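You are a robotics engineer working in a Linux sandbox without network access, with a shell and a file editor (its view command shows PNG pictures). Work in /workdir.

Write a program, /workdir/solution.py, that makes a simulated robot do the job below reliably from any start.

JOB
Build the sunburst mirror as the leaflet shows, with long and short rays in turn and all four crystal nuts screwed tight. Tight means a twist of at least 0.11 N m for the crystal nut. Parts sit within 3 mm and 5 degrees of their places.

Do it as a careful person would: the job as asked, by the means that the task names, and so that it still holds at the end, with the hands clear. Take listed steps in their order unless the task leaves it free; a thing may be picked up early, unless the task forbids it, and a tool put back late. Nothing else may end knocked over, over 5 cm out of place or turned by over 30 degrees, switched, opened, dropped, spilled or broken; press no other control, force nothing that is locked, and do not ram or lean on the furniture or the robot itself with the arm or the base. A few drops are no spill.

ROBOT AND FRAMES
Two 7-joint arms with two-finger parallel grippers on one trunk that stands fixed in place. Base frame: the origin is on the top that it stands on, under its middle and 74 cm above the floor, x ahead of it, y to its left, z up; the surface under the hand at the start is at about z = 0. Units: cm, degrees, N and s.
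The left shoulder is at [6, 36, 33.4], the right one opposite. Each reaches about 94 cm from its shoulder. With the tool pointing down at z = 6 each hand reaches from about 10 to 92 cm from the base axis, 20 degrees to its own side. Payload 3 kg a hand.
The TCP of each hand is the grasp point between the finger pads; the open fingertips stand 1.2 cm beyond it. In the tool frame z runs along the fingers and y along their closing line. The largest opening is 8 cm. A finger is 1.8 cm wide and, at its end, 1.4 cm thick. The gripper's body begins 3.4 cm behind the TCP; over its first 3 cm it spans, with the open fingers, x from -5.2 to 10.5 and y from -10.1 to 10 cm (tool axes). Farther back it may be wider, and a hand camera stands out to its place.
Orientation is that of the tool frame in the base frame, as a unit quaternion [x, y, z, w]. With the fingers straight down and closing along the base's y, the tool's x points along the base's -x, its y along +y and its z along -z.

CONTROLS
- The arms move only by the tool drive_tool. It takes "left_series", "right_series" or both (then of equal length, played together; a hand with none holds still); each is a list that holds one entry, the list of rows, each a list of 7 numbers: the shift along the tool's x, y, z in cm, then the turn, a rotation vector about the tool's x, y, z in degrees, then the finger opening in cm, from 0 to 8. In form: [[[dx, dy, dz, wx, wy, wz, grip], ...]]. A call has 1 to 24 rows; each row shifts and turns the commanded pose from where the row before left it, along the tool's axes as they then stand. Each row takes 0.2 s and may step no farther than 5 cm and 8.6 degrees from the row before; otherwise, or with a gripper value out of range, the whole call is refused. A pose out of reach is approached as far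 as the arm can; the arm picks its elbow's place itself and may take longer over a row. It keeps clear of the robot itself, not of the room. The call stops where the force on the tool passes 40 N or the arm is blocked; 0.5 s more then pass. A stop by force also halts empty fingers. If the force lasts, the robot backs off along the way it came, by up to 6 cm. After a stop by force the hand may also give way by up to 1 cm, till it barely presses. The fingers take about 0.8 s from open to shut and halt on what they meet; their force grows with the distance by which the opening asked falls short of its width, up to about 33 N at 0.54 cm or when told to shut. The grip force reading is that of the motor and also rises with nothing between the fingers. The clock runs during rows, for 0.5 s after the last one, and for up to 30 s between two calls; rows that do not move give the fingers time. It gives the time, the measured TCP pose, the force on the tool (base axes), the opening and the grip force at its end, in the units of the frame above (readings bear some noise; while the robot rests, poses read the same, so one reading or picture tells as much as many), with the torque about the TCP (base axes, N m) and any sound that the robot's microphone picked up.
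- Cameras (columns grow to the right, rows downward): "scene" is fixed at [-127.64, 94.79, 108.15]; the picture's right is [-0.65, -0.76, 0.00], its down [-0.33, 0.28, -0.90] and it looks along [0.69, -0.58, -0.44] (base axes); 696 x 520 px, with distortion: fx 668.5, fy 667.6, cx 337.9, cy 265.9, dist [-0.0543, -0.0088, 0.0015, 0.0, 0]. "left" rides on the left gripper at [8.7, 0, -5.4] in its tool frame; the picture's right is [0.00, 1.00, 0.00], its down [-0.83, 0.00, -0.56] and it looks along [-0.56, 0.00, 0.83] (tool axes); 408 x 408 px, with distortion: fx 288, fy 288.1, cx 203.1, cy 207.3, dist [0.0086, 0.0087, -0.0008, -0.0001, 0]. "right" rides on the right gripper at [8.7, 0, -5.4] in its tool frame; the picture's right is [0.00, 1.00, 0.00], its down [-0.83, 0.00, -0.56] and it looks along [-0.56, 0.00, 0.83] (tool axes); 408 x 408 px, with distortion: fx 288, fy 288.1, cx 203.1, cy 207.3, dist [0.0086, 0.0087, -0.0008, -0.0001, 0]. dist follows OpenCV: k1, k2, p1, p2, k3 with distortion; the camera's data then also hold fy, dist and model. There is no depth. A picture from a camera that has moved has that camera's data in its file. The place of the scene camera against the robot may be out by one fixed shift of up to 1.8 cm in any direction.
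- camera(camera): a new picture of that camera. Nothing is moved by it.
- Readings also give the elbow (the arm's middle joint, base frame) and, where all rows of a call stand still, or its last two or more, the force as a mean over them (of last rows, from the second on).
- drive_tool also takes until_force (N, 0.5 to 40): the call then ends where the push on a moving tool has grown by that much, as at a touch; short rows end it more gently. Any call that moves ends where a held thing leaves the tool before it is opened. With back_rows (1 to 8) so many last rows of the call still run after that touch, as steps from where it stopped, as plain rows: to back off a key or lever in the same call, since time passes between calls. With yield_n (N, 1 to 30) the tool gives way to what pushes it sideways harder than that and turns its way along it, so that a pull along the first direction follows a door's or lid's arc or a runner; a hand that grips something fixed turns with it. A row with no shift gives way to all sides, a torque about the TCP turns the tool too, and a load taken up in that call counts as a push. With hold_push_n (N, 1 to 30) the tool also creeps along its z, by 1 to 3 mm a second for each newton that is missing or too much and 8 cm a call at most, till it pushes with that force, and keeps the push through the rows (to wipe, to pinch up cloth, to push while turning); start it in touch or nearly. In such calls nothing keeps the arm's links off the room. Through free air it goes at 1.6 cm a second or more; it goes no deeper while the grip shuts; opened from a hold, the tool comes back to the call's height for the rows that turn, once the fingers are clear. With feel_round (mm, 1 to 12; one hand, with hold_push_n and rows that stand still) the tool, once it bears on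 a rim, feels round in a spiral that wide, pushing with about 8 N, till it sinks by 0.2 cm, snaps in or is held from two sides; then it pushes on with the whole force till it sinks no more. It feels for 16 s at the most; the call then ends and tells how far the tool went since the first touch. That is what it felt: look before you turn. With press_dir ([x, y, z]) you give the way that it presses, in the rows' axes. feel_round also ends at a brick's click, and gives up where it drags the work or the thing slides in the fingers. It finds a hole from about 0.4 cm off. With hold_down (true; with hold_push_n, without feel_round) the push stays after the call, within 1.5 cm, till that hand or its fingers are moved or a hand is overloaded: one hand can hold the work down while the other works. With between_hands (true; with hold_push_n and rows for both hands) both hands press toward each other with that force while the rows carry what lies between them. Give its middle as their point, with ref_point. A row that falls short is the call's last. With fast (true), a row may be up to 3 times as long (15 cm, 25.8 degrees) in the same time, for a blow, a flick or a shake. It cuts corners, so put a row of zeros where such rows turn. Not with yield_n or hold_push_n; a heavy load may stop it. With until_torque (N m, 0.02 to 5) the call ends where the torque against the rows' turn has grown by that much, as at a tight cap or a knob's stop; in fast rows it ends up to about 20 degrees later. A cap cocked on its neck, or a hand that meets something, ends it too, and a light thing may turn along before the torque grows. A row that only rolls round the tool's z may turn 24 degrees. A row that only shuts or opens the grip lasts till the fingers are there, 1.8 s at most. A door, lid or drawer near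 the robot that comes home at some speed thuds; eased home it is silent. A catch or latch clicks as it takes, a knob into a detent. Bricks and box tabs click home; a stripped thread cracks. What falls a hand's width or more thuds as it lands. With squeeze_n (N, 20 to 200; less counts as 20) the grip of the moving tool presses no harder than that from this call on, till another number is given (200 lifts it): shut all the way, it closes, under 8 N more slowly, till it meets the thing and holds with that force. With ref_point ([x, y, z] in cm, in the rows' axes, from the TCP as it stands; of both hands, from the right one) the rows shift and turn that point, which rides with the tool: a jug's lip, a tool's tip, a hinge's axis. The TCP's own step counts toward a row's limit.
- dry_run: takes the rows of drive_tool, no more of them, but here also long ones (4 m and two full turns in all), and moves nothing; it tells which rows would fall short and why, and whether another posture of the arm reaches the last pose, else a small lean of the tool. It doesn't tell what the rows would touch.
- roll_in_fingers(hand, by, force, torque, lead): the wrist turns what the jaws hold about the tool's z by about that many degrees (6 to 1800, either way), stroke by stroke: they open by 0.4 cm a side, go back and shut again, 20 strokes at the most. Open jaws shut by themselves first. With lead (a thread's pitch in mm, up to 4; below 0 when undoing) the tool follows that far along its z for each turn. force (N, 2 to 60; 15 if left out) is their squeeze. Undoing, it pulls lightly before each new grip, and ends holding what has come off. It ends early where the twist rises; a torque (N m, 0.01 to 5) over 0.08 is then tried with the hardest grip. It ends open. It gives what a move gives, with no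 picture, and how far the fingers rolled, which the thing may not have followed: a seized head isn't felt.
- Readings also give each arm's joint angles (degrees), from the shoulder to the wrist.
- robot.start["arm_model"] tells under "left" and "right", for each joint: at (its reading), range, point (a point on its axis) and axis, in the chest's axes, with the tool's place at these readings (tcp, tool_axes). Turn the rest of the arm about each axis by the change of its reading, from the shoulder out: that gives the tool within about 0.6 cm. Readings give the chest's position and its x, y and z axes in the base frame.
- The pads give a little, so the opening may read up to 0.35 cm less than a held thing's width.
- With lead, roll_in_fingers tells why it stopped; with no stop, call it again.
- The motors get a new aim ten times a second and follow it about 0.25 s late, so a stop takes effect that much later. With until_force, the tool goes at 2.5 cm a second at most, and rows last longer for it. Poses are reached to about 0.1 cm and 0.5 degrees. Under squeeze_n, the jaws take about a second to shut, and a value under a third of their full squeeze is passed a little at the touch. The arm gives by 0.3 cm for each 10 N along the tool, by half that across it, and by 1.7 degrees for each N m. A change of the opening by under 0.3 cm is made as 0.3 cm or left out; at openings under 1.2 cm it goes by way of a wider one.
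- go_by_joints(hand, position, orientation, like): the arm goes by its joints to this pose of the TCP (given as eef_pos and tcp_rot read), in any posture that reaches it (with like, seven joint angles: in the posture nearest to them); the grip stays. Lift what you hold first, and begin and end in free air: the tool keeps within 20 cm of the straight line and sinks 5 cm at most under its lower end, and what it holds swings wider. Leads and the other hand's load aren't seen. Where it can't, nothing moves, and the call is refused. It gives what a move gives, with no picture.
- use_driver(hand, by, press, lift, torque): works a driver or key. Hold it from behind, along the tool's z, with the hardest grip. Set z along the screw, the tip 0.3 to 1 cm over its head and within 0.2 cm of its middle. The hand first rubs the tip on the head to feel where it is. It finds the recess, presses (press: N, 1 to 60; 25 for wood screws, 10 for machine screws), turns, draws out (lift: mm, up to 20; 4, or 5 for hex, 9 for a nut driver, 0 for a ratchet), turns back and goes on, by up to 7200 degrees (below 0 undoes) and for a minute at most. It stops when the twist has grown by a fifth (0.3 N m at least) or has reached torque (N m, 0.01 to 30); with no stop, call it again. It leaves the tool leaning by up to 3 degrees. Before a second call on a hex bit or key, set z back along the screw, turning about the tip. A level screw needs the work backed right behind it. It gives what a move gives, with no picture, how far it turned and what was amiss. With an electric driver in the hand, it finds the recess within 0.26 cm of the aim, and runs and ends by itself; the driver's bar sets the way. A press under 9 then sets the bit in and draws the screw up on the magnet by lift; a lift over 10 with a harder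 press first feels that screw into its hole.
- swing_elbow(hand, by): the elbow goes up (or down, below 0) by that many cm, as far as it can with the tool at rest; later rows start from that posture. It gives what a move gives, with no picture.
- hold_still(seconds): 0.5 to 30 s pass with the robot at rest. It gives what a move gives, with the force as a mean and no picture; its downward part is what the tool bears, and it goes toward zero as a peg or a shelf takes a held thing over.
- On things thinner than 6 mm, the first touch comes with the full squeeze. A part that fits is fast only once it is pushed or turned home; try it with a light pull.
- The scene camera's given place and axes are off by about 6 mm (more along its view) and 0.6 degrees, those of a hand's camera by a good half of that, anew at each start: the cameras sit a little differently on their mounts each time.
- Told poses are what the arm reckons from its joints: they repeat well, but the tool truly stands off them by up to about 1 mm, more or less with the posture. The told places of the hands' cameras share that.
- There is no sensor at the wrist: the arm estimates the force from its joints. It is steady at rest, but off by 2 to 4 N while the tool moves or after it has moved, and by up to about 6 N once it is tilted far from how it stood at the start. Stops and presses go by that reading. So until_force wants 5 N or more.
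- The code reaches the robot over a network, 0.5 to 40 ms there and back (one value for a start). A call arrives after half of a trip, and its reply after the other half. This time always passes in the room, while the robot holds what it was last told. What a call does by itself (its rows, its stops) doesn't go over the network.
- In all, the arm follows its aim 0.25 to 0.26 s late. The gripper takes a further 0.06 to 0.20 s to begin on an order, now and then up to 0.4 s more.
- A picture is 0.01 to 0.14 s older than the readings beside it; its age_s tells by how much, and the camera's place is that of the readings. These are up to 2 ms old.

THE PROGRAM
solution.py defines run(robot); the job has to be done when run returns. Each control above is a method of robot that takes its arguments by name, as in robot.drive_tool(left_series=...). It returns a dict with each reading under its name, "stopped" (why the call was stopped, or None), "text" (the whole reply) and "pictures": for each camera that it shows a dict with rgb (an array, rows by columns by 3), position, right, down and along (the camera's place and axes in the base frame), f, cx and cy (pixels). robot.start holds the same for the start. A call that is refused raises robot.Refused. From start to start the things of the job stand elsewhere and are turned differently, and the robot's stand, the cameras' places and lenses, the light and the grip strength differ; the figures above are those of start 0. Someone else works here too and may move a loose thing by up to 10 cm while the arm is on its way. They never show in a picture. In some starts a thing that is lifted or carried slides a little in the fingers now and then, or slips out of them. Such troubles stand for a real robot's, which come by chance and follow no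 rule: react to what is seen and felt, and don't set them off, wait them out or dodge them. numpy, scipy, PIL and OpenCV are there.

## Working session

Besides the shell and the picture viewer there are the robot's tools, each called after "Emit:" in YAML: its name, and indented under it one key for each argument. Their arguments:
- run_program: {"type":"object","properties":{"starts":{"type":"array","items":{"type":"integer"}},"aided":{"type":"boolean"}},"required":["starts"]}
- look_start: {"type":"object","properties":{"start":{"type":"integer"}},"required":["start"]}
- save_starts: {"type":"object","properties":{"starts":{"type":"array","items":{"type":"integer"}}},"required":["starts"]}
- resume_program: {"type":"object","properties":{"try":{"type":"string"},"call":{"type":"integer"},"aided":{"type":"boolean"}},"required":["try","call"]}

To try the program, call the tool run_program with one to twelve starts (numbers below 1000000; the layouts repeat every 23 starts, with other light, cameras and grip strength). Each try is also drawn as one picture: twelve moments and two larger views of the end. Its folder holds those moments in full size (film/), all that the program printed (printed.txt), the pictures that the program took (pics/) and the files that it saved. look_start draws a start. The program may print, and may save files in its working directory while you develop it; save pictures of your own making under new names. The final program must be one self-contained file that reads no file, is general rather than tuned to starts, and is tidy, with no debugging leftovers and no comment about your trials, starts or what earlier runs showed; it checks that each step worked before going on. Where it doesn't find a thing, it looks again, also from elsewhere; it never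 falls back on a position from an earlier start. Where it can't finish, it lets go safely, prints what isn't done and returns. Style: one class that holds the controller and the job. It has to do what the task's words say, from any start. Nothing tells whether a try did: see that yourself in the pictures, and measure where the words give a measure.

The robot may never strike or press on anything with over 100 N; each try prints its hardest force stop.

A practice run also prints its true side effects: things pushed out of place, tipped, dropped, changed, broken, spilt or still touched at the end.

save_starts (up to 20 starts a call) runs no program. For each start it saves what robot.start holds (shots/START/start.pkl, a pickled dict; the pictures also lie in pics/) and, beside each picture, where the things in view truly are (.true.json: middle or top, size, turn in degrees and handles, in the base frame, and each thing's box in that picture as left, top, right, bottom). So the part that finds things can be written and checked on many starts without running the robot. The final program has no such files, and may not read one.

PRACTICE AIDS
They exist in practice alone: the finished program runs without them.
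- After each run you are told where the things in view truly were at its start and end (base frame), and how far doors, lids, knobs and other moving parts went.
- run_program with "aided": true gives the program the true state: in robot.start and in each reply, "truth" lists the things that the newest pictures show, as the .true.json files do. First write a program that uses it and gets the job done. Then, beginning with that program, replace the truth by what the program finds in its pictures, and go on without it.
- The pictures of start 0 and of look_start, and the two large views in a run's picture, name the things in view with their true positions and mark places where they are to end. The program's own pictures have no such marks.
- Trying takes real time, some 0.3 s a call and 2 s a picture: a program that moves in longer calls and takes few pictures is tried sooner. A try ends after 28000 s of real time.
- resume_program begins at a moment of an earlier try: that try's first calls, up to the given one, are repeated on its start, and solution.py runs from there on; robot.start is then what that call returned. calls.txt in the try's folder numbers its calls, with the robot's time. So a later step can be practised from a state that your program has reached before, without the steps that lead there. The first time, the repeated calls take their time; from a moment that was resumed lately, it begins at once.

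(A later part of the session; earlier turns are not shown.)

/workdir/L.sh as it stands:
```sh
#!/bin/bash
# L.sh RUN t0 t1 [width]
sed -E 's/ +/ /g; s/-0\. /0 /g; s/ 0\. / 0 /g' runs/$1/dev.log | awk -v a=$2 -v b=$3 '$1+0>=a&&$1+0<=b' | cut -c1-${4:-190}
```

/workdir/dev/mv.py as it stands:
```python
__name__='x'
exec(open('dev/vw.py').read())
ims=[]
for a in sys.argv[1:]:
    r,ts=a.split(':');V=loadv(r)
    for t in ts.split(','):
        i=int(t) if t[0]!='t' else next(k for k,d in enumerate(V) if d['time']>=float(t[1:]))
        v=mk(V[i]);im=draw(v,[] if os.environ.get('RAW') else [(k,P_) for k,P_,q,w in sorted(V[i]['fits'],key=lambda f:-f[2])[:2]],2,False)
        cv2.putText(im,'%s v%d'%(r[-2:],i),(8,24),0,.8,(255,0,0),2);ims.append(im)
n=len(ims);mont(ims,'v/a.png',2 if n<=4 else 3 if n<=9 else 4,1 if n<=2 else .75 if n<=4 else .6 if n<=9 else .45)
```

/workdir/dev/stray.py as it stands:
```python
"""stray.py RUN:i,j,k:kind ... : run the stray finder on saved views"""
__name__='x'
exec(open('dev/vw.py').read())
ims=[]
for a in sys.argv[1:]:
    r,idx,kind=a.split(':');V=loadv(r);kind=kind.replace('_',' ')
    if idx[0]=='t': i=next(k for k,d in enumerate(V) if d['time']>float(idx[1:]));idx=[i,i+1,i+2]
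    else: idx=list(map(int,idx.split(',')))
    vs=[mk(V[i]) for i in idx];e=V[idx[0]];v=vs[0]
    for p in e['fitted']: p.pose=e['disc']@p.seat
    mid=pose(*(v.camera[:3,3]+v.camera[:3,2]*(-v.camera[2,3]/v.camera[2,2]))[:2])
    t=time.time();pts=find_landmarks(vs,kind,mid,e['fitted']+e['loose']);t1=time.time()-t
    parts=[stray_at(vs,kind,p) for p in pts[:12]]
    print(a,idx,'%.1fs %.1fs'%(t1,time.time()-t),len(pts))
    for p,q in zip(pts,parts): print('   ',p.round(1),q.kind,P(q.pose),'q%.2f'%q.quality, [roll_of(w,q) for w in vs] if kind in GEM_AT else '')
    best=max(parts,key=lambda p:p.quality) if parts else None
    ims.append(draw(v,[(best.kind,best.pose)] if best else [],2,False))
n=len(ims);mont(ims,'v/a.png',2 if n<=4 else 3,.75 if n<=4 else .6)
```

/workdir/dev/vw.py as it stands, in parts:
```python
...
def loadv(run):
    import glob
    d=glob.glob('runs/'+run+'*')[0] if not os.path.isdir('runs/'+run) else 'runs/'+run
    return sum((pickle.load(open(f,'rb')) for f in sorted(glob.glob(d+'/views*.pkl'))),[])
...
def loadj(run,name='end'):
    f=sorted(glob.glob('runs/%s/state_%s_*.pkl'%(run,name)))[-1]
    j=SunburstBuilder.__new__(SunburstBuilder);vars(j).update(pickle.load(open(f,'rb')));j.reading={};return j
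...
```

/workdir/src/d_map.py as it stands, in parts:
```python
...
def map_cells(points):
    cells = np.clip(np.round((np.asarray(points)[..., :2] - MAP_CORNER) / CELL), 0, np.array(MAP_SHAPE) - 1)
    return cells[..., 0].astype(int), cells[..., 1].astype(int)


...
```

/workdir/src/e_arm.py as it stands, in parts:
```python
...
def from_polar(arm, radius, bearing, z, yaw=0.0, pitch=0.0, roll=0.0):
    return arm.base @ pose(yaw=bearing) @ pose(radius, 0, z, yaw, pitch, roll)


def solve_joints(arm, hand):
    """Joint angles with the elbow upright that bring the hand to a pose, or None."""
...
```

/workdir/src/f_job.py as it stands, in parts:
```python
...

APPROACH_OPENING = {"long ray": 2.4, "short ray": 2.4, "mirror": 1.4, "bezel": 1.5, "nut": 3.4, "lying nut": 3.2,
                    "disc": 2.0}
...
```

View /workdir/v/a.png

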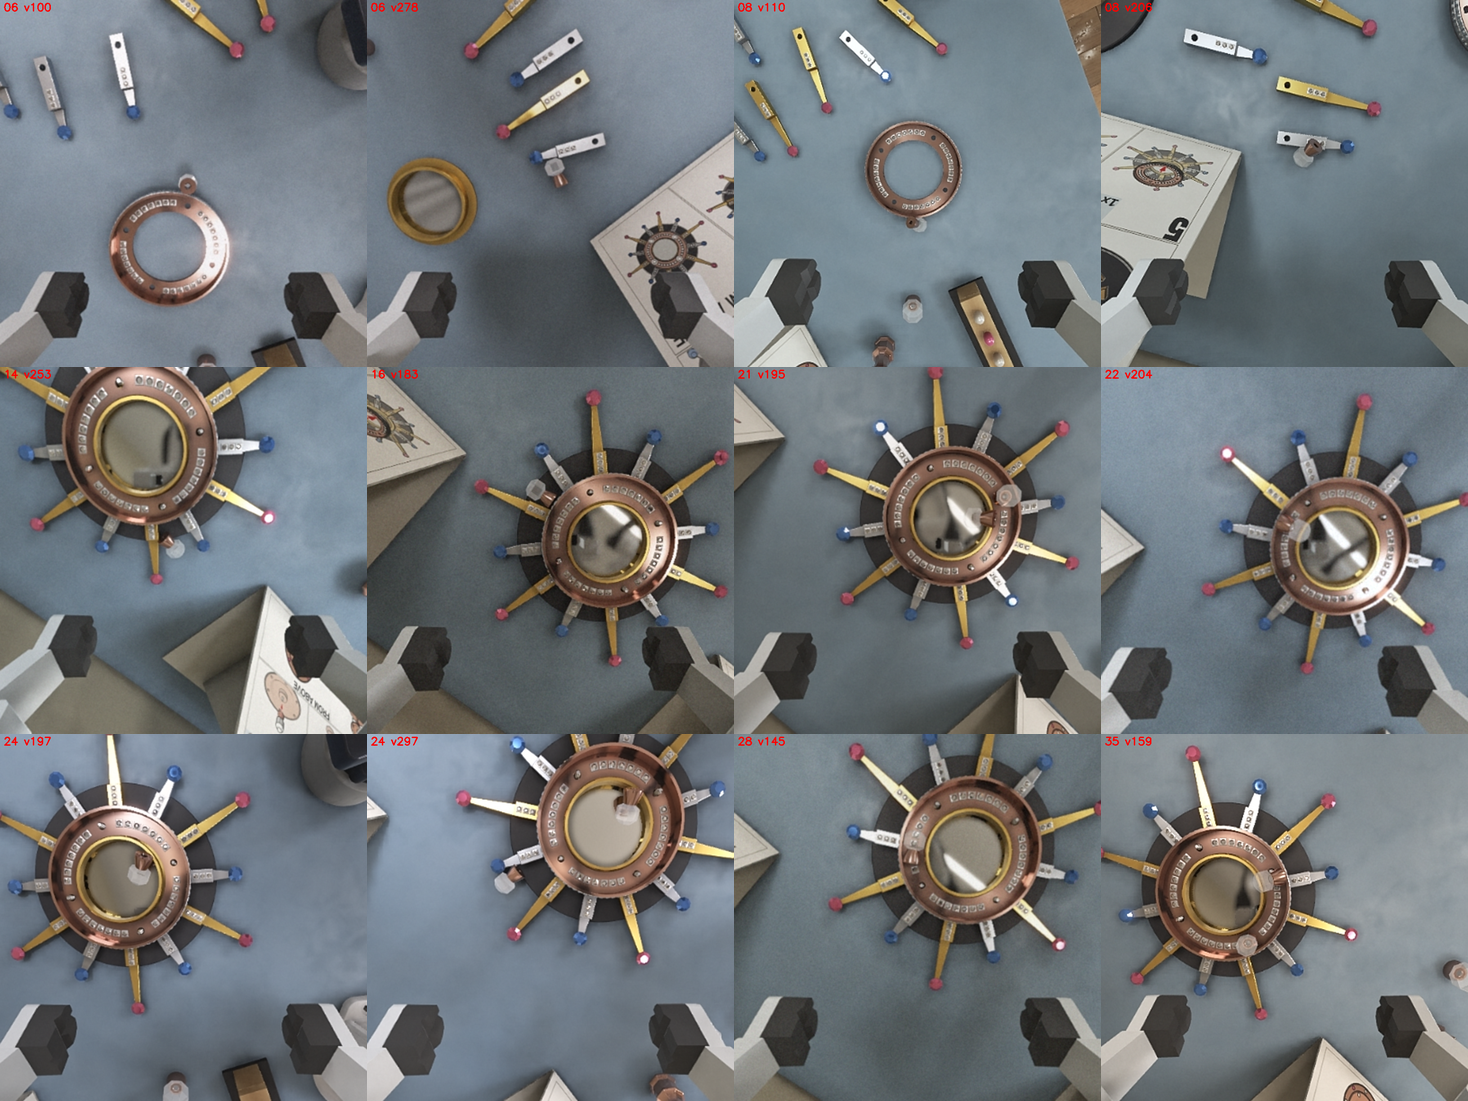

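```bash
cd /workdir && f(){ echo "== $1"; ./L.sh 027_start$1 $2 $3 125 | grep "close_on\|DROP\|FOUND\|RECOV\|limit at\|draw_out\|dismiss \|PARK\|FAILED\|<free_up" | sed 's/lying nut/LN/; s/ t[0-9.]*)/)/g' | head -${4:-12}; }; f 128 905 1000 6; f 114 1736 1835; f 116 1234 1500 16; f 106 1637 1800 8; f 126 1582 1700; ./L.sh 027_start126 1655 1683 150 | grep -v "fit \|look" | tail -12
```

```text
== 128
 905.6 DROP (43.76,-6.54,5.31 y47.7)
 919.1 FOUND LN (40.82,-9.23,2.35 y-157.2) disc (-4.75,2.78,2.38 y56.4)
 919.1 <free_up False cpu0
 926.4 close_on LN(40.94,-9.13,2.43 y-154.5) (-0.00,-0.00,1.40 y180.0)
 937.6 PARK LN (0.02,-0.00,-2.29 y-180.0) w2.38
 969.6 close_on LN(18.76,8.45,0.25 y50.4) (0.00,0.00,1.66 y0.0)
== 114
1736.0 DROP (49.28,11.27,4.87 y94.2)
1741.8 FOUND nut (52.58,12.97,0.00 y13.3) disc (10.59,2.49,0.02 y-35.9)
1751.0 dismiss nut(52.58,12.97,0.00 y13.3)
1766.1 dismiss nut(52.62,13.02,0.00 y22.6)
1781.5 <free_up False cpu1
1789.5 close_on LN(52.95,13.54,-0.06 y91.7) (-0.15,-0.26,1.56 y-30.0)
1792.5 <close_on False cpu0
1793.7 dismiss LN(52.95,13.54,-0.06 y91.7)
1807.1 <free_up False cpu1
1812.7 <free_up False cpu1
1812.7 dismiss LN(52.88,13.34,-0.01 y93.2)
1827.3 <free_up False cpu1
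== 116
1234.0 DROP (47.75,-1.84,4.84 y103.6)
1247.7 FOUND LN (46.59,-4.77,0.58 y-87.9) disc (-6.47,-7.11,0.62 y-133.6)
1247.7 draw_out LN(46.59,-4.77,0.58 y-87.9) (46.58,-4.77,3.54 y-5.2) (-3.50,-6.06,0.00 y0.0)
1275.9 dismiss nut(45.48,-6.42,0.00 y39.5)
1288.2 dismiss nut(45.50,-6.31,0.00 y30.9)
1303.5 draw_out LN(45.53,-6.36,0.13 y-46.8) (45.54,-6.36,3.09 y13.4) (-1.04,-3.86,0.00 y0.0)
1311.5 dismiss LN(45.53,-6.36,0.13 y-46.8)
1322.4 draw_out LN(45.54,-6.36,0.19 y-44.5) (45.54,-6.36,3.15 y-6.5) (-1.04,-3.86,0.00 y0.0)
1331.0 dismiss LN(45.54,-6.36,0.19 y-44.5)
1349.6 dismiss LN(45.53,-6.35,0.15 y-14.7)
1368.8 dismiss LN(43.84,-3.59,1.35 y-108.5)
== 106
1637.2 DROP (46.34,-66.32,1.75 y2.6)
1699.1 FOUND nut (23.07,7.15,0.00 y19.1) disc (-33.79,-27.93,-0.00 y142.3)
1717.2 dismiss nut(23.07,7.15,0.00 y19.1)
1723.1 <free_up False cpu0
1723.1 dismiss nut(29.63,28.96,0.00 y12.5)
1726.7 <free_up False cpu0
1730.2 <free_up False cpu0
1730.2 dismiss LN(29.05,32.03,-0.07 y119.7)
== 126
1582.8 DROP (30.75,10.43,4.88 y66.7)
1596.9 FOUND LN (35.30,14.36,0.07 y12.9) disc (15.61,-4.17,0.08 y-63.1)
1604.8 dismiss LN(35.30,14.36,0.07 y12.9)
1616.4 dismiss nut(34.39,14.35,0.00 y3.6)
1637.9 close_on LN(35.39,14.27,-0.16 y-7.4) (-0.15,-0.26,1.56 y-30.0)
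1644.0 PARK LN (0.32,0.30,-1.55 y30.6) w2.16
1665.1 close_on LN(36.15,-51.74,0.08 y-85.5) (0.00,0.00,1.66 y0.0)
1671.1 PARK nut (-0.62,0.00,-2.26 y25.1) w1.99
1681.8 FAILED there is no room to put down a nut
1665.1 close_on lying nut(36.15,-51.74,0.08 y-85.5 t0.2) (0.00,0.00,1.66 y0.0 t50.0)
1666.1 .1011 drive 2 (36.37,-54.21,3.81 y-85.5 t49.7) w3.22 F [0.9, -1.8, 2.4] T -0.12 q [ 31 -31 134 48 3] 
1668.6 .1012 drive 10 (36.12,-51.81,1.70 y-85.3 t49.6) w3.22 F [0.6, -1.1, 0.1] T -0.39 q [ 33 -29 136 52 1] 
1670.0 .1013 drive 2 (36.12,-51.81,1.71 y-85.3 t49.6) w1.99 F [0.6, -1.1, 0.4] T -0.4 q [ 33 -29 136 52 1] 
1671.1 .1014 drive 3 (36.23,-52.99,2.71 y-85.3 t49.6) w1.99 F [0.6, 1.2, -0.9] T -0.27 q [ 33 -30 135 50 2] 
1671.1 PARK nut (-0.62,0.00,-2.26 y25.1 t28.0) w1.99
1671.1 park
1672.1 .1015 swing (36.23,-52.95,2.71 y-85.3 t49.6) w1.99 F [0.5, -0.7, 0.1] T -0.27 q [ 31 -25 136 47 4] | right hand out of reach, approached as far
1678.8 .1016 drive 24 (39.42,-48.11,9.43 y5.3 t27.7) w1.99 F [1.5, 0.5, -1.3] T -0.14 q [ -28 -106 173 23 -62] 
1679.8 .1017 drive 5 (38.76,-47.87,6.48 y5.3 t27.7) w1.99 F [2.2, -0.8, -1.3] T 0.06 q [ -27 -134 173 0 -44] | right hand out of reach, approached as 
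1681.8 .1018 drive 5 (39.70,-48.81,11.09 y-2.6 t21.2) w1.99 F [0.9, 2.0, -2.7] T 0.0 q [-15 -90 171 36 -53] 
1681.8 FAILED there is no room to put down a nut
```

```bash
cd /workdir && export OMP_NUM_THREADS=1 OPENBLAS_NUM_THREADS=1; cat > /tmp/t.py <<'E'
__name__='x'
exec(open('dev/vw.py').read())
j=loadj('027_start106','last')
for z in (2.5,33):
  for r in (34,38,42,46,52,58):
    print(z,r,[(p,None if (q:=solve_joints(j.arm,from_polar(j.arm,r,0,z,0,p))) is None else tuple(int(x) for x in q[[1,3,5]])) for p in (20,0,-28,-42)])
r,c=map_cells([29.6,30,0]);print(j.ground[r-16:r+17:2,c-20:c+21:2].astype(int))
V=loadv('027_start106');print({(q['name'],tuple(q['centre']),tuple(q['size'])) for v in V for q in v['truth'] or [] if abs(q['centre'][0]-29.6)<5 and abs(q['centre'][1]-30)<6},j.overlooked)
E
python /tmp/t.py; python dev/stray.py 027_start106:278,279,280:nut | head -4; RAW=1 python dev/mv.py 027_start106:t1719 027_start116:t1275,t1311 027_start114:t1789
```

```text
2.5 34 [(20, (17, 151, 31)), (0, (15, 163, 0)), (-28, None), (-42, None)]
2.5 38 [(20, (20, 144, 34)), (0, (18, 156, 4)), (-28, None), (-42, None)]
2.5 42 [(20, (24, 136, 38)), (0, (21, 149, 8)), (-28, None), (-42, None)]
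2.5 46 [(20, (28, 128, 42)), (0, (24, 142, 12)), (-28, None), (-42, None)]
2.5 52 [(20, (35, 115, 49)), (0, (29, 131, 19)), (-28, (34, 143, -25)), (-42, None)]
2.5 58 [(20, (42, 101, 56)), (0, (35, 118, 25)), (-28, (38, 132, -18)), (-42, None)]
33 34 [(20, (-23, 140, 82)), (0, (-37, 154, 63)), (-28, None), (-42, None)]
33 38 [(20, (-16, 134, 82)), (0, (-29, 148, 61)), (-28, (-43, 167, 27)), (-42, None)]
33 42 [(20, (-9, 126, 82)), (0, (-21, 142, 59)), (-28, (-34, 161, 24)), (-42, None)]
33 46 [(20, (-2, 119, 83)), (0, (-14, 135, 59)), (-28, (-25, 155, 22)), (-42, (-25, 163, 0))]
33 52 [(20, (7, 106, 85)), (0, (-4, 124, 60)), (-28, (-14, 145, 21)), (-42, (-14, 153, 0))]
33 58 [(20, (18, 91, 90)), (0, (5, 111, 62)), (-28, (-4, 134, 21)), (-42, (-4, 142, 0))]
[[0 0 0 0 0 0 0 0 0 0 0 0 0 0 0 0 0 0 0 0 0]
 [0 0 0 0 0 0 0 0 0 0 0 0 0 0 0 0 0 0 0 0 0]
 [0 0 0 0 0 0 0 0 0 0 0 0 0 0 0 0 0 0 0 0 0]
 [0 0 0 0 0 0 0 0 0 0 0 0 0 0 0 0 0 0 0 0 0]
 [0 0 0 0 0 0 0 0 0 0 0 0 0 0 0 0 0 0 0 0 0]
 [0 0 0 0 0 0 0 0 0 0 0 0 0 0 0 0 0 0 0 0 0]
 [0 0 0 0 0 0 0 0 0 0 0 0 0 0 0 0 0 0 0 0 0]
 [0 0 0 0 0 0 0 0 0 6 6 5 0 0 0 0 0 0 0 0 0]
 [0 0 0 0 0 0 0 0 0 6 6 5 0 0 0 0 0 0 0 0 0]
 [0 0 0 0 0 0 0 0 0 6 5 5 0 0 0 0 0 0 0 0 0]
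 [0 0 0 0 0 0 0 0 0 5 5 0 0 0 0 0 0 0 0 0 0]
 [0 0 0 0 0 0 0 0 0 0 0 0 0 0 0 0 0 0 0 0 0]
 [0 0 0 0 0 0 0 0 0 0 0 0 0 0 0 0 0 0 0 0 0]
 [0 0 0 0 0 0 0 0 0 0 0 0 0 0 0 0 0 0 0 0 0]
 [0 0 0 0 0 0 0 0 0 0 0 0 0 0 0 0 0 0 0 0 0]
 [0 0 0 0 0 0 0 0 0 0 0 0 0 0 0 0 0 0 0 0 0]
 [0 0 0 0 0 0 0 0 0 0 0 0 0 0 0 0 0 0 0 0 0]]
set() []
027_start106:278,279,280:nut [278, 279, 280] 1.4s 4.1s 30
    [ 42.9 -63.6   1.1] lying nut (43.09,-63.61,-0.04 y167.6 t0.3) q0.86 
    [ 42.  -61.2   1.1] lying nut (42.25,-61.24,0.09 y-117.2 t0.1) q0.66 
    [ 43.4 -57.7   1.4] lying nut (43.54,-57.75,0.14 y75.2 t0.3) q0.60 
```

View /workdir/v/a.png

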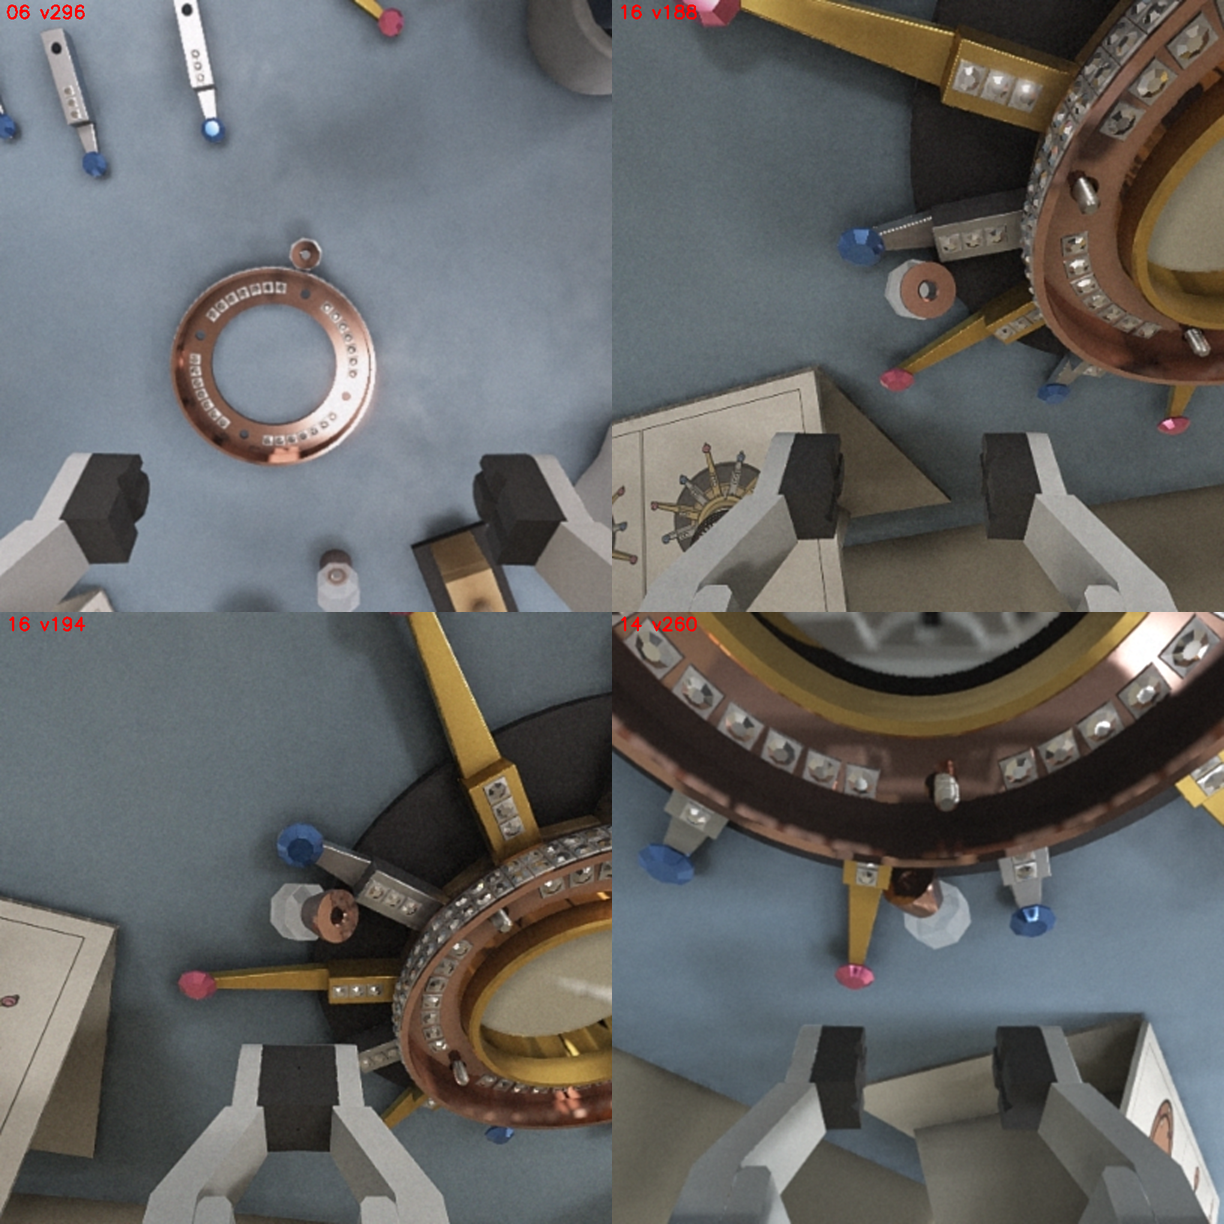

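```bash
cd /workdir && wc -l src/*.py && sed -n 1,420p src/f_job.py
```

```text
    94 src/a_geometry.py
   161 src/b_kit.py
   488 src/c_vision.py
   111 src/d_map.py
   116 src/e_arm.py
  1126 src/f_job.py
  2096 total

# ------------------------------------------------------------------- the job

APPROACH_OPENING = {"long ray": 2.4, "short ray": 2.4, "mirror": 1.4, "bezel": 1.5, "nut": 3.4, "lying nut": 3.2,
                    "disc": 2.0}
HELD_WIDTH = {"long ray": (0.97, 1.63), "short ray": (0.97, 1.63), "mirror": (0.05, 0.68), "bezel": (0.07, 0.73),
              "nut": (1.72, 2.38), "lying nut": (1.85, 3.3)}
SEAT_SLACK = {"long ray": 0.35, "short ray": 0.35, "mirror": 0.35, "bezel": 0.3, "nut": 0.09}
SURVEY = [(36, bearing, 31, 27) for bearing in (-80, -48, -16, 16, 48, 78)] + [
    (52, bearing, 34, 15) for bearing in (70, 42, 14, -14, -42, -68)]
WORK_ROOM, WORK_RADIUS = 18.5, (41.5, 58.0)
HOVER, CARRY = 6.0, 1.0
CRAMPED, NO_GRASP = 75.0, 300.0    # the costs of a part that can hardly be gripped, and not at all
HUB_CLEARANCE = pose(x=0.12)    # a ray passes the hub's edge this far out
RAY_GRIP = 3.05    # how far from its hole a ray is held
NUT_GRIP = 2.9    # height of the TCP above a nut's foot
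LOOSE_TURNS = 5    # these leave a nut just above the bezel, which one tight nut alone would tip up
TWIST = 0.16    # N m; the nuts count as tight from 0.11


def opening_for(kind, grasp):
    """How far the fingers open for a grasp. A lying nut is wider from end to end."""
    return APPROACH_OPENING[kind] + 1.2 * abs(grasp[0, 1]) * (kind == "lying nut")


def leaning(kind, spot, pitch, roll=0):
    """A grasp with the hand leaning, and its fingers as low as if it stood upright."""
    lean = pose(pitch=pitch, roll=roll)
    return raised(spot, -1.2 - carry(lean, hand_points(APPROACH_OPENING[kind])[:18])[:, 2].min()) @ lean


RIGHTING_GRASP = leaning("lying nut", pose(z=1.4), 50)    # it stands the nut up once the hand leans the other way
RIGHTED_LEAN = -28


def grasps(kind):
    """Ways to hold a part, as (cost, the hand's pose in the part's frame)."""
    leans = [(pitch, 0) for pitch in (0, 12, 22, 32, -12)]
    if kind in GEM_AT:
        spots = [(0, pose(RAY_GRIP, 0, 1.5)), (50, pose(1.5, 0, 1.5)), (60, pose(0, 0, 1.5))]
        leans += [(pitch, roll) for pitch in (0, 12, 22, 32) for roll in (-7, 7, -13, 13)]
    elif kind == "nut":
        spots = [(0, pose(z=NUT_GRIP, yaw=22.5 + angle)) for angle in range(0, 360, 45)]
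        leans += [(-21, 0), (-28, 0), (42, 0)]
    elif kind == "lying nut":
        spots = [(20 + abs(wrap(angle, 90)), pose(yaw=angle) @ pose(0, 0.6 * np.sin(np.radians(angle)), 1.4))
                 for angle in range(0, 360, 30)]
        leans += [(-24, 0)]
    else:
        radius, z, angles = {"mirror": ((RIM_INNER + RIM_OUTER) / 2, 1.85, range(0, 360, 30)),
                             "bezel": ((WALL_INNER + WALL_OUTER) / 2, 2.0, np.add(STUD_ANGLES, 45))}[kind]
        spots = [(0, pose(yaw=angle) @ pose(radius, 0, z, side)) for angle in angles for side in (90, -90)]
    return [(0, RIGHTING_GRASP)] * (kind == "lying nut") + [
        (cost + abs(pitch) + 2.5 * abs(roll), leaning(kind, spot, pitch, roll))
        for (cost, spot), (pitch, roll) in itertools.product(spots, leans)]


def holds_well(part):
    """Whether a part sits in the hand so that it can be put in."""
    hand = np.linalg.inv(part.grip)
    return (not part.stray and tilt_of(hand) < (4 if part.kind == "nut" else 15)
            and (part.kind not in GEM_AT or hand[0, 3] > RAY_GRIP - 0.7))


def hugging(start, path, heights, points):
    """A path on which points of the hand keep close to the table, and rise only where there is something to clear."""
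    swept = np.array([carry(place, points) for place in path])
    levels = np.array([place[2, 3] for place in path])
    needs = levels + (np.maximum(heights[map_cells(swept)] + 0.5, CARRY) - swept[..., 2]).max(1)
    needs[[0, -1]] = np.maximum(needs, levels)[[0, -1]]
    apart = abs(np.subtract.outer(range(len(path)), range(len(path))))
    low = [raised(place, lift) for place, lift in zip(path, (needs - 0.5 * (apart - 3).clip(0)).max(1) - levels)]
    return straight(start, low[0]) + low[1:] + straight(low[-1], path[-1])


def seats(kind):
    """Where parts of a kind belong, as poses in the disc's frame."""
    if kind in GEM_AT:
        first = 0 if kind == "long ray" else 30
        return [pose(yaw=angle) @ pose(PIN_CIRCLE, 0, PLATE_TOP) for angle in range(first, 360, 60)]
    if kind == "mirror":
        return [pose(z=HUB_TOP, yaw=angle) for angle in range(0, 360, 15)]
    if kind == "bezel":
        return [pose(z=HUB_TOP + FLANGE_TOP, yaw=angle) for angle in range(0, 360, 90)]
    return [raised(stud_at(angle), HUB_TOP + FLANGE_TOP + BEZEL_FLOOR) for angle in STUD_ANGLES]


class SunburstBuilder:
    """Drives the robot through the job and keeps track of where the parts are."""

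    def __init__(self, robot):
        self.robot = robot
        self.reading = robot.start
        self.arms = {side: arm_model(robot.start, side) for side in ("left", "right")}
        self.side = "right"         # the working arm
        self.opening = 8.0          # what its fingers were last told
        self.mount = np.eye(4)      # its camera's true pose against the told one
        self.tone = None            # the table's colour in that camera
        self.ground = None          # heights of all that is no part of the kit
        self.overlooked = []        # kinds that the survey found too few of, so that it may have mapped one
        self.disc = None
        self.spot = None            # where the disc is to stand for the work
        self.loose = []             # parts on the table
        self.fitted = []            # parts on the disc; .seat is their pose in its frame
        self.held = None            # the part in the hand; .grip is its pose in the hand's frame
        self.missed = []            # poses that the arm set out for in vain
        self.mirages = []           # finds that did not stand a closer look

    # -------------------------------------------------------------- moving

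    @property
    def arm(self):
        return self.arms[self.side]

    @property
    def hand(self):
        tool = pose(*self.reading[self.side + "_eef_pos"])
        tool[:3, :3] = Rotation.from_quat(self.reading[self.side + "_tcp_rot"]).as_matrix()
        return tool @ HAND_TO_TOOL

    @property
    def joints(self):
        return self.reading[self.side + "_joint angles"]

    @property
    def contorted(self):
        """Whether the elbow has swung far to the side, or the wrist has flipped over."""
        return abs(self.joints[2]) > 45 or abs(self.joints[4]) > 80

    @property
    def width(self):
        return self.reading[self.side + "_width"]

    @property
    def slipped(self):
        """Whether the fingers have closed on the place of the part that they held."""
        return self.held is not None and self.width < 0.4 * self.held.width

    def call(self, control, **arguments):
        self.reading = getattr(self.robot, control)(**arguments)

    def drive(self, path, stride=4.5, rests=1, **options):
        """Run along a path of close poses. False if the move was stopped or fell far short."""
        stops = [self.hand]
        for behind, place, ahead in zip(stops + path, path, path[1:] + [None]):
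            if (ahead is None or not is_near(stops[-1], ahead, stride, 8.4)
                    or np.linalg.norm((behind - 2 * place + ahead)[:3, 3]) > 0.8):
                stops.append(place)
        stops += stops[-1:] * rests
        for first in range(0, len(stops) - 1, 24):
            self.call("drive_tool", **self.series(stops[first:first + 25]), **options)
            if self.reading["stopped"] or self.slipped or not is_near(self.hand, stops[first:first + 25][-1], 2.5, 8):
                return False
        return True

    def series(self, stops):
        """The rows that lead the working hand from pose to pose, as an argument of the controls."""
        tools = [place @ HAND_TO_TOOL for place in stops]
        return {self.side + "_series": [[[*map(float, offset(*step)), self.opening] for step in zip(tools, tools[1:])]]}

    def move(self, goal, stride=4.5, **options):
        return self.drive(straight(self.hand, goal, min(1.0, stride / 2)), stride, **options)

    def lower(self, goal, stride=0.4):
        """Move gently to a pose. False if something was touched on the way."""
        return self.move(goal, stride, until_force=7.0)

    def haul(self, goal):
        """Drag a load to a pose, going on after a jolt. False if it is stuck."""
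        before = self.hand
        while not self.move(goal, 0.8, until_force=22.0):
            if distance(self.hand, goal) > distance(before, goal) - 0.2:
                return False
            before = self.hand
        return True

    def set_fingers(self, opening):
        self.opening = float(opening)
        self.drive([self.hand])

    def jump(self, goal):
        """Go by the joints to a pose well above the table, with the elbow upright. False if the robot refuses."""
        joints = solve_joints(self.arm, goal)
        try:
            self.call("go_by_joints", hand=self.side, position=goal[:3, 3].tolist(),
                      orientation=Rotation.from_matrix((goal @ HAND_TO_TOOL)[:3, :3]).as_quat().tolist(),
                      **({} if joints is None else {"like": joints.tolist()}))
        except self.robot.Refused:
            return False
        return True

    def assembly(self):
        for part in self.fitted:
            part.pose = self.disc.pose @ part.seat
        return [self.disc] + self.fitted

    def obstacles(self, left_out=()):
        """The map of all but some parts. Only for a stray part may the fingers reach into others."""
        parts = heights_of(without(self.loose + self.assembly(), *left_out), any(part.stray for part in left_out))
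        return np.maximum(grown(self.ground, 0.5), grown(parts, 0.25))

    def is_free(self, path, heights, opening, cargo=()):
        """Whether the arm can take all poses of a path without its hand or cargo touching anything."""
        points = np.vstack([hand_points(opening), np.reshape(cargo, (-1, 3))])
        swept = np.array([np.vstack([carry(place, points), wrist_points(self.arm, place)]) for place in path])
        below = heights[map_cells(swept)]
        if ((swept[..., 2] < below + 0.3) & (below > 0)).any() or swept[..., 2].min() < -0.1:
            return False
        return all(solve_joints(self.arm, place) is not None or is_near(place, self.hand, 4, 15)
                   for place in path[::-2] + path[:1])

    def cargo(self):
        """Points under the held part; a stray one may hang lower than is known."""
        return carry(self.held.grip, underside(self.held.kind) - [0, 0, CARRY * self.held.stray]) if self.held else ()

    def reaches(self, path):
        """Whether the robot's own check of its joints and its body lets the arm follow a path."""
        stops = [self.hand] + path[::-(len(path) // 20 + 1)][::-1]
        return "short" not in self.robot.dry_run(**self.series(stops))["text"]

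    def ways(self, goal):
        """Paths to a pose: the lowest and shortest first, then some by way of random stops."""
        start, end = polar(self.arm, self.hand), polar(self.arm, goal)
        wrist = -self.arm.sense * self.joints[6]
        start[3] = wrist + wrap(start[3] - wrist)
        hanging = -(self.cargo() @ self.hand[2, :3]).min() if self.held else 1.8
        bands = [(0, 99), (34, 99), (34, 44)] + [(radius, radius) for radius in (36, 44, 52, 60, 68)]
        for z, (near, far) in itertools.product((0, 4.2, 6.5, 9, 14, 22), bands):
            vias = [np.r_[np.clip(stop[0], near, far), stop[1], max(stop[2], z + hanging), stop[3:]]
                    for stop in (start, end)]
            lifts = [np.r_[stop[:2], via[2:]] for stop, via in zip((start, end), vias)] if z < 9 else vias
            yield swing(self.arm, [start, lifts[0], *vias, lifts[1], end]) or [goal]
        dice = np.random.default_rng(len(self.missed))
        for top in np.linspace(8, 32, 250):
            lifts = [stop + [0, 0, dice.uniform(0, 5), 0, 0, 0] for stop in (start, end)]
            vias = [np.r_[dice.uniform(32, 60), stop[1] + dice.normal(0, 15), hanging + dice.uniform(4.2, top),
                          stop[3] * dice.uniform() + dice.normal(0, 40), stop[4:] * dice.uniform()]
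                    for stop in (start, end)]
            yield swing(self.arm, [start, lifts[0], *vias, lifts[1], end])

    def route(self, goal, *onward):
        """A free way to a pose from which the arm can go on straight to further poses, or None.

        A part is carried close to the table where that can be done.
        """
        heights, cargo, start, low = self.obstacles(), self.cargo(), self.hand, []
        if not self.is_free([goal], heights, self.width, cargo):
            return None
        if self.held:
            points = np.vstack([hand_points(self.width), cargo])
            low = [hugging(start, path, heights, points) for path in itertools.islice(self.ways(goal), 8)]
            low = sorted((path for path in low if max(place[2, 3] for place in path) < 14),
                         key=lambda path: sum(place[2, 3] for place in path))
        free = (path for path in itertools.chain(low, self.ways(goal))
                if self.is_free([place for place in path[2:] if not is_near(levelled(place), levelled(start), 0.05, 0.5)]
                                or [goal], heights, self.width, cargo))
        return next((path for path in itertools.islice(free, 3) if self.reaches(path + through(goal, *onward))), None)

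    def follow(self, path):
        """Drive along a route. If the arm can't get to its end, it backs off."""
        behind, goal = [self.hand] + path, path[-1]
        if self.drive(path, 2.5 if self.held else 4.5) and (is_near(self.hand, goal, 0.4, 2) or self.move(goal)):
            return True
        if not self.slipped:
            self.missed.append(goal)
            reached = np.argmin([np.linalg.norm(offset(self.hand, place) * [3, 3, 3, 1, 1, 1]) for place in behind])
            self.drive(behind[max(0, reached - 8):reached + 1][::-1])
        return False

    def was_missed(self, goal):
        return any(is_near(goal, other, 1, 5) for other in self.missed)

    def approach(self, options, opening=None):
        """Go to the first goal that can be reached, and return its label; None if there is none.

        Each option is a label, a goal in free air and the poses that the hand is to take after it.
        """
        if opening is not None and opening != self.opening:
            self.set_fingers(opening)
        self.right_elbow()
        untried = (option for option in options if not self.was_missed(option[1]))
        for label, *poses in itertools.islice(untried, 10):
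            path = None if self.slipped else self.route(*poses)
            if path is not None and self.follow(path):
                return label
        return None

    def rise(self):
        """Lift the empty hand high above the table and set the elbow upright. False if there is no way."""
        bearing = np.clip(polar(self.arm, self.hand)[1], -70, 70)
        for part, (radius, pitch) in itertools.product((1, 0.5, 0), ((45, 20), (38, 20), (42, 42))):
            path = self.route(from_polar(self.arm, radius, bearing * part, 33, 0, pitch))
            if path is not None and self.follow(path) and (not self.contorted or self.jump(self.hand)):
                return True
        return False

    def swing_round(self, radius, bearing, *rest):
        """From high above the table, go round the arm's base to a polar pose. False if the robot refuses."""
        start = polar(self.arm, self.hand)[1]
        return all(self.jump(from_polar(self.arm, radius, stop, *rest))
                   for stop in np.linspace(start, bearing, 2 + int(abs(bearing - start) / 90))[1:])

    def right_elbow(self):
        """Undo a sideways swing of the elbow."""
        _, lean, swung, *_ = self.joints
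        joints = solve_joints(self.arm, self.hand)
        if abs(swung) > 75:
            if not self.held:
                self.rise()
        elif abs(swung) > 30 and abs(lean) > 15 and joints is not None and (
                abs(joints[6] - self.arm.limits[6].mean()) < np.ptp(self.arm.limits[6]) / 2 - 5):
            self.call("swing_elbow", hand=self.side, by=30.0)

    # -------------------------------------------------------------- looking

    def look(self):
        view = make_view(self.robot.camera(camera=self.side)["pictures"][self.side], self.hand, self.width)
        set_mount(view, self.mount)
        classify(view, table_tone([view]) if self.tone is None else self.tone)
        return view

    def spot_disc(self, views):
        """The views that show the bare disc whole where it was last seen, each with the disc's pose."""
        fits = [(view, fit_rough(view, "disc", place, height_spread=1.0))
                for view in views for place in find_round(view, "disc")
                if (presence(view, new_part("disc", place)) or 0) > 0.35]
        sightings = [(view, levelled(fit.pose)) for view, fit in fits if fit.quality > 0.65]
        return [(view, place) for view, place in sightings if distance(place, sightings[-1][1]) < 1.5]

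    def choose_arm(self):
        """Find the disc from above. The arm nearest to it works, and the other is parked high up."""
        for self.side in self.arms:
            self.move(raised(self.hand, max(0, 32 - self.hand[2, 3])))
        for self.side in self.arms:
            self.jump(from_polar(self.arm, 34, 0, 45, 0, 25))
        for bearing, self.side in itertools.product((0, 25, 50), ("right", "left")):
            if bearing:
                self.jump(from_polar(self.arm, 34, self.arm.sense * bearing, 45, 0, 25))
            sightings = self.spot_disc([self.look()])
            if bearing:
                self.jump(from_polar(self.arm, 34, 0, 45, 0, 25))
            if sightings:
                worker, self.side = sorted(self.arms, key=lambda side: distance(self.arms[side].base, sightings[0][1]))
                self.jump(from_polar(self.arm, 32, 0, 62, 0, 25))
                self.side = worker
                return
        raise RuntimeError("the backing disc was not found")

    def sweep(self, twist=0.0):
        """Pictures of the whole table from above."""
        views = []
        self.set_fingers(8)
        for radius, bearing, z, pitch in SURVEY:
            if self.swing_round(radius, self.arm.sense * bearing, z, twist * (abs(bearing) < 60), pitch):
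                self.call("hold_still", seconds=0.5)
                views.append(self.look())
        self.swing_round(36, polar(self.arm, self.hand)[1], 31, 0, 27)
        return views

    def survey(self):
        """Find the disc and the loose parts, and map all else."""
        views = self.sweep()
        self.tone = table_tone(views)
        for view in views:
            classify(view, self.tone)
        sightings = self.spot_disc(views)
        if not sightings:
            raise RuntimeError("the backing disc was not found")
        seen_in = [view for view, _ in sightings]
        fit = calibrate(seen_in, sightings[0][1], self.mount)
        self.mount = fit.mount
        for view in views:
            set_mount(view, self.mount)
        self.disc = new_part("disc", orient_bare_disc(seen_in, levelled(fit.pose)))
        self.take_stock(views)
        if not self.all_known():
            views += self.sweep(40)
            self.take_stock(views)
        self.overlooked = list(filter(self.missing, KIT))
        self.ground = with_robot(carve_heights(views, self.loose + self.assembly()),
                                 [arm.base for arm in self.arms.values()])

    def missing(self, kind):
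        return KIT[kind] - sum(part.kind.endswith(kind) for part in self.loose + self.fitted + [self.held] if part)

    def all_known(self):
        return not any(map(self.missing, KIT))

    def doubt(self, part):
        """Below 0 for a find that can be trusted. Look-alikes lie far from the kit at first, and are mapped later."""
        if self.ground is None:
            foreign = max(0, distance(part.pose, self.disc.pose) - 55) / 60
        else:
            mapped = self.ground[map_cells(footprint(part).mean(0))] > 0
            foreign = mapped * (0.3 if part.kind in self.overlooked else 1) + 0.2 * self.strikes(part)
        perched = np.linalg.norm((footprint(part) - self.disc.pose[:3, 3])[:, :2], axis=1).min() < PLATE_RADIUS - 0.8
        return foreign + perched + (1.45 if part.kind == "nut" else 1.62) - part.quality - part.score

    def strikes(self, part):
        """How often a part was seen in the same place in vain."""
        return sum(other.kind == part.kind and distance(other.pose, part.pose) < 1.5 for other in self.mirages)

    def take_stock(self, views):
        """Forget the loose parts that pictures show to be gone, and find the ones that are missing."""
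        everything = self.loose + self.assembly()
        for part in [part for part in self.loose if not part.stray]:
            scores = [presence(view, part, without(everything, part)) for view in views]
            if max((score for score in scores if score is not None), default=1) < 0.4:
                self.loose = without(self.loose, part)
        for kind in filter(self.missing, KIT):
            found = sorted(find_parts(views, kind, self.loose + self.assembly()), key=self.doubt)
            for part in [part for part in found if self.doubt(part) < 0][:self.missing(kind)]:
                self.loose.append(part)
                if self.ground is not None:
                    self.ground[(grown(heights_of([part]), 2) > 0) & (self.ground < 5)] = 0

    def take_strays(self, views, place):
        """Find missing parts that have fallen over, or onto others, around a spot."""
        for kind in KIT:
            for _ in range(self.missing(kind)):
```

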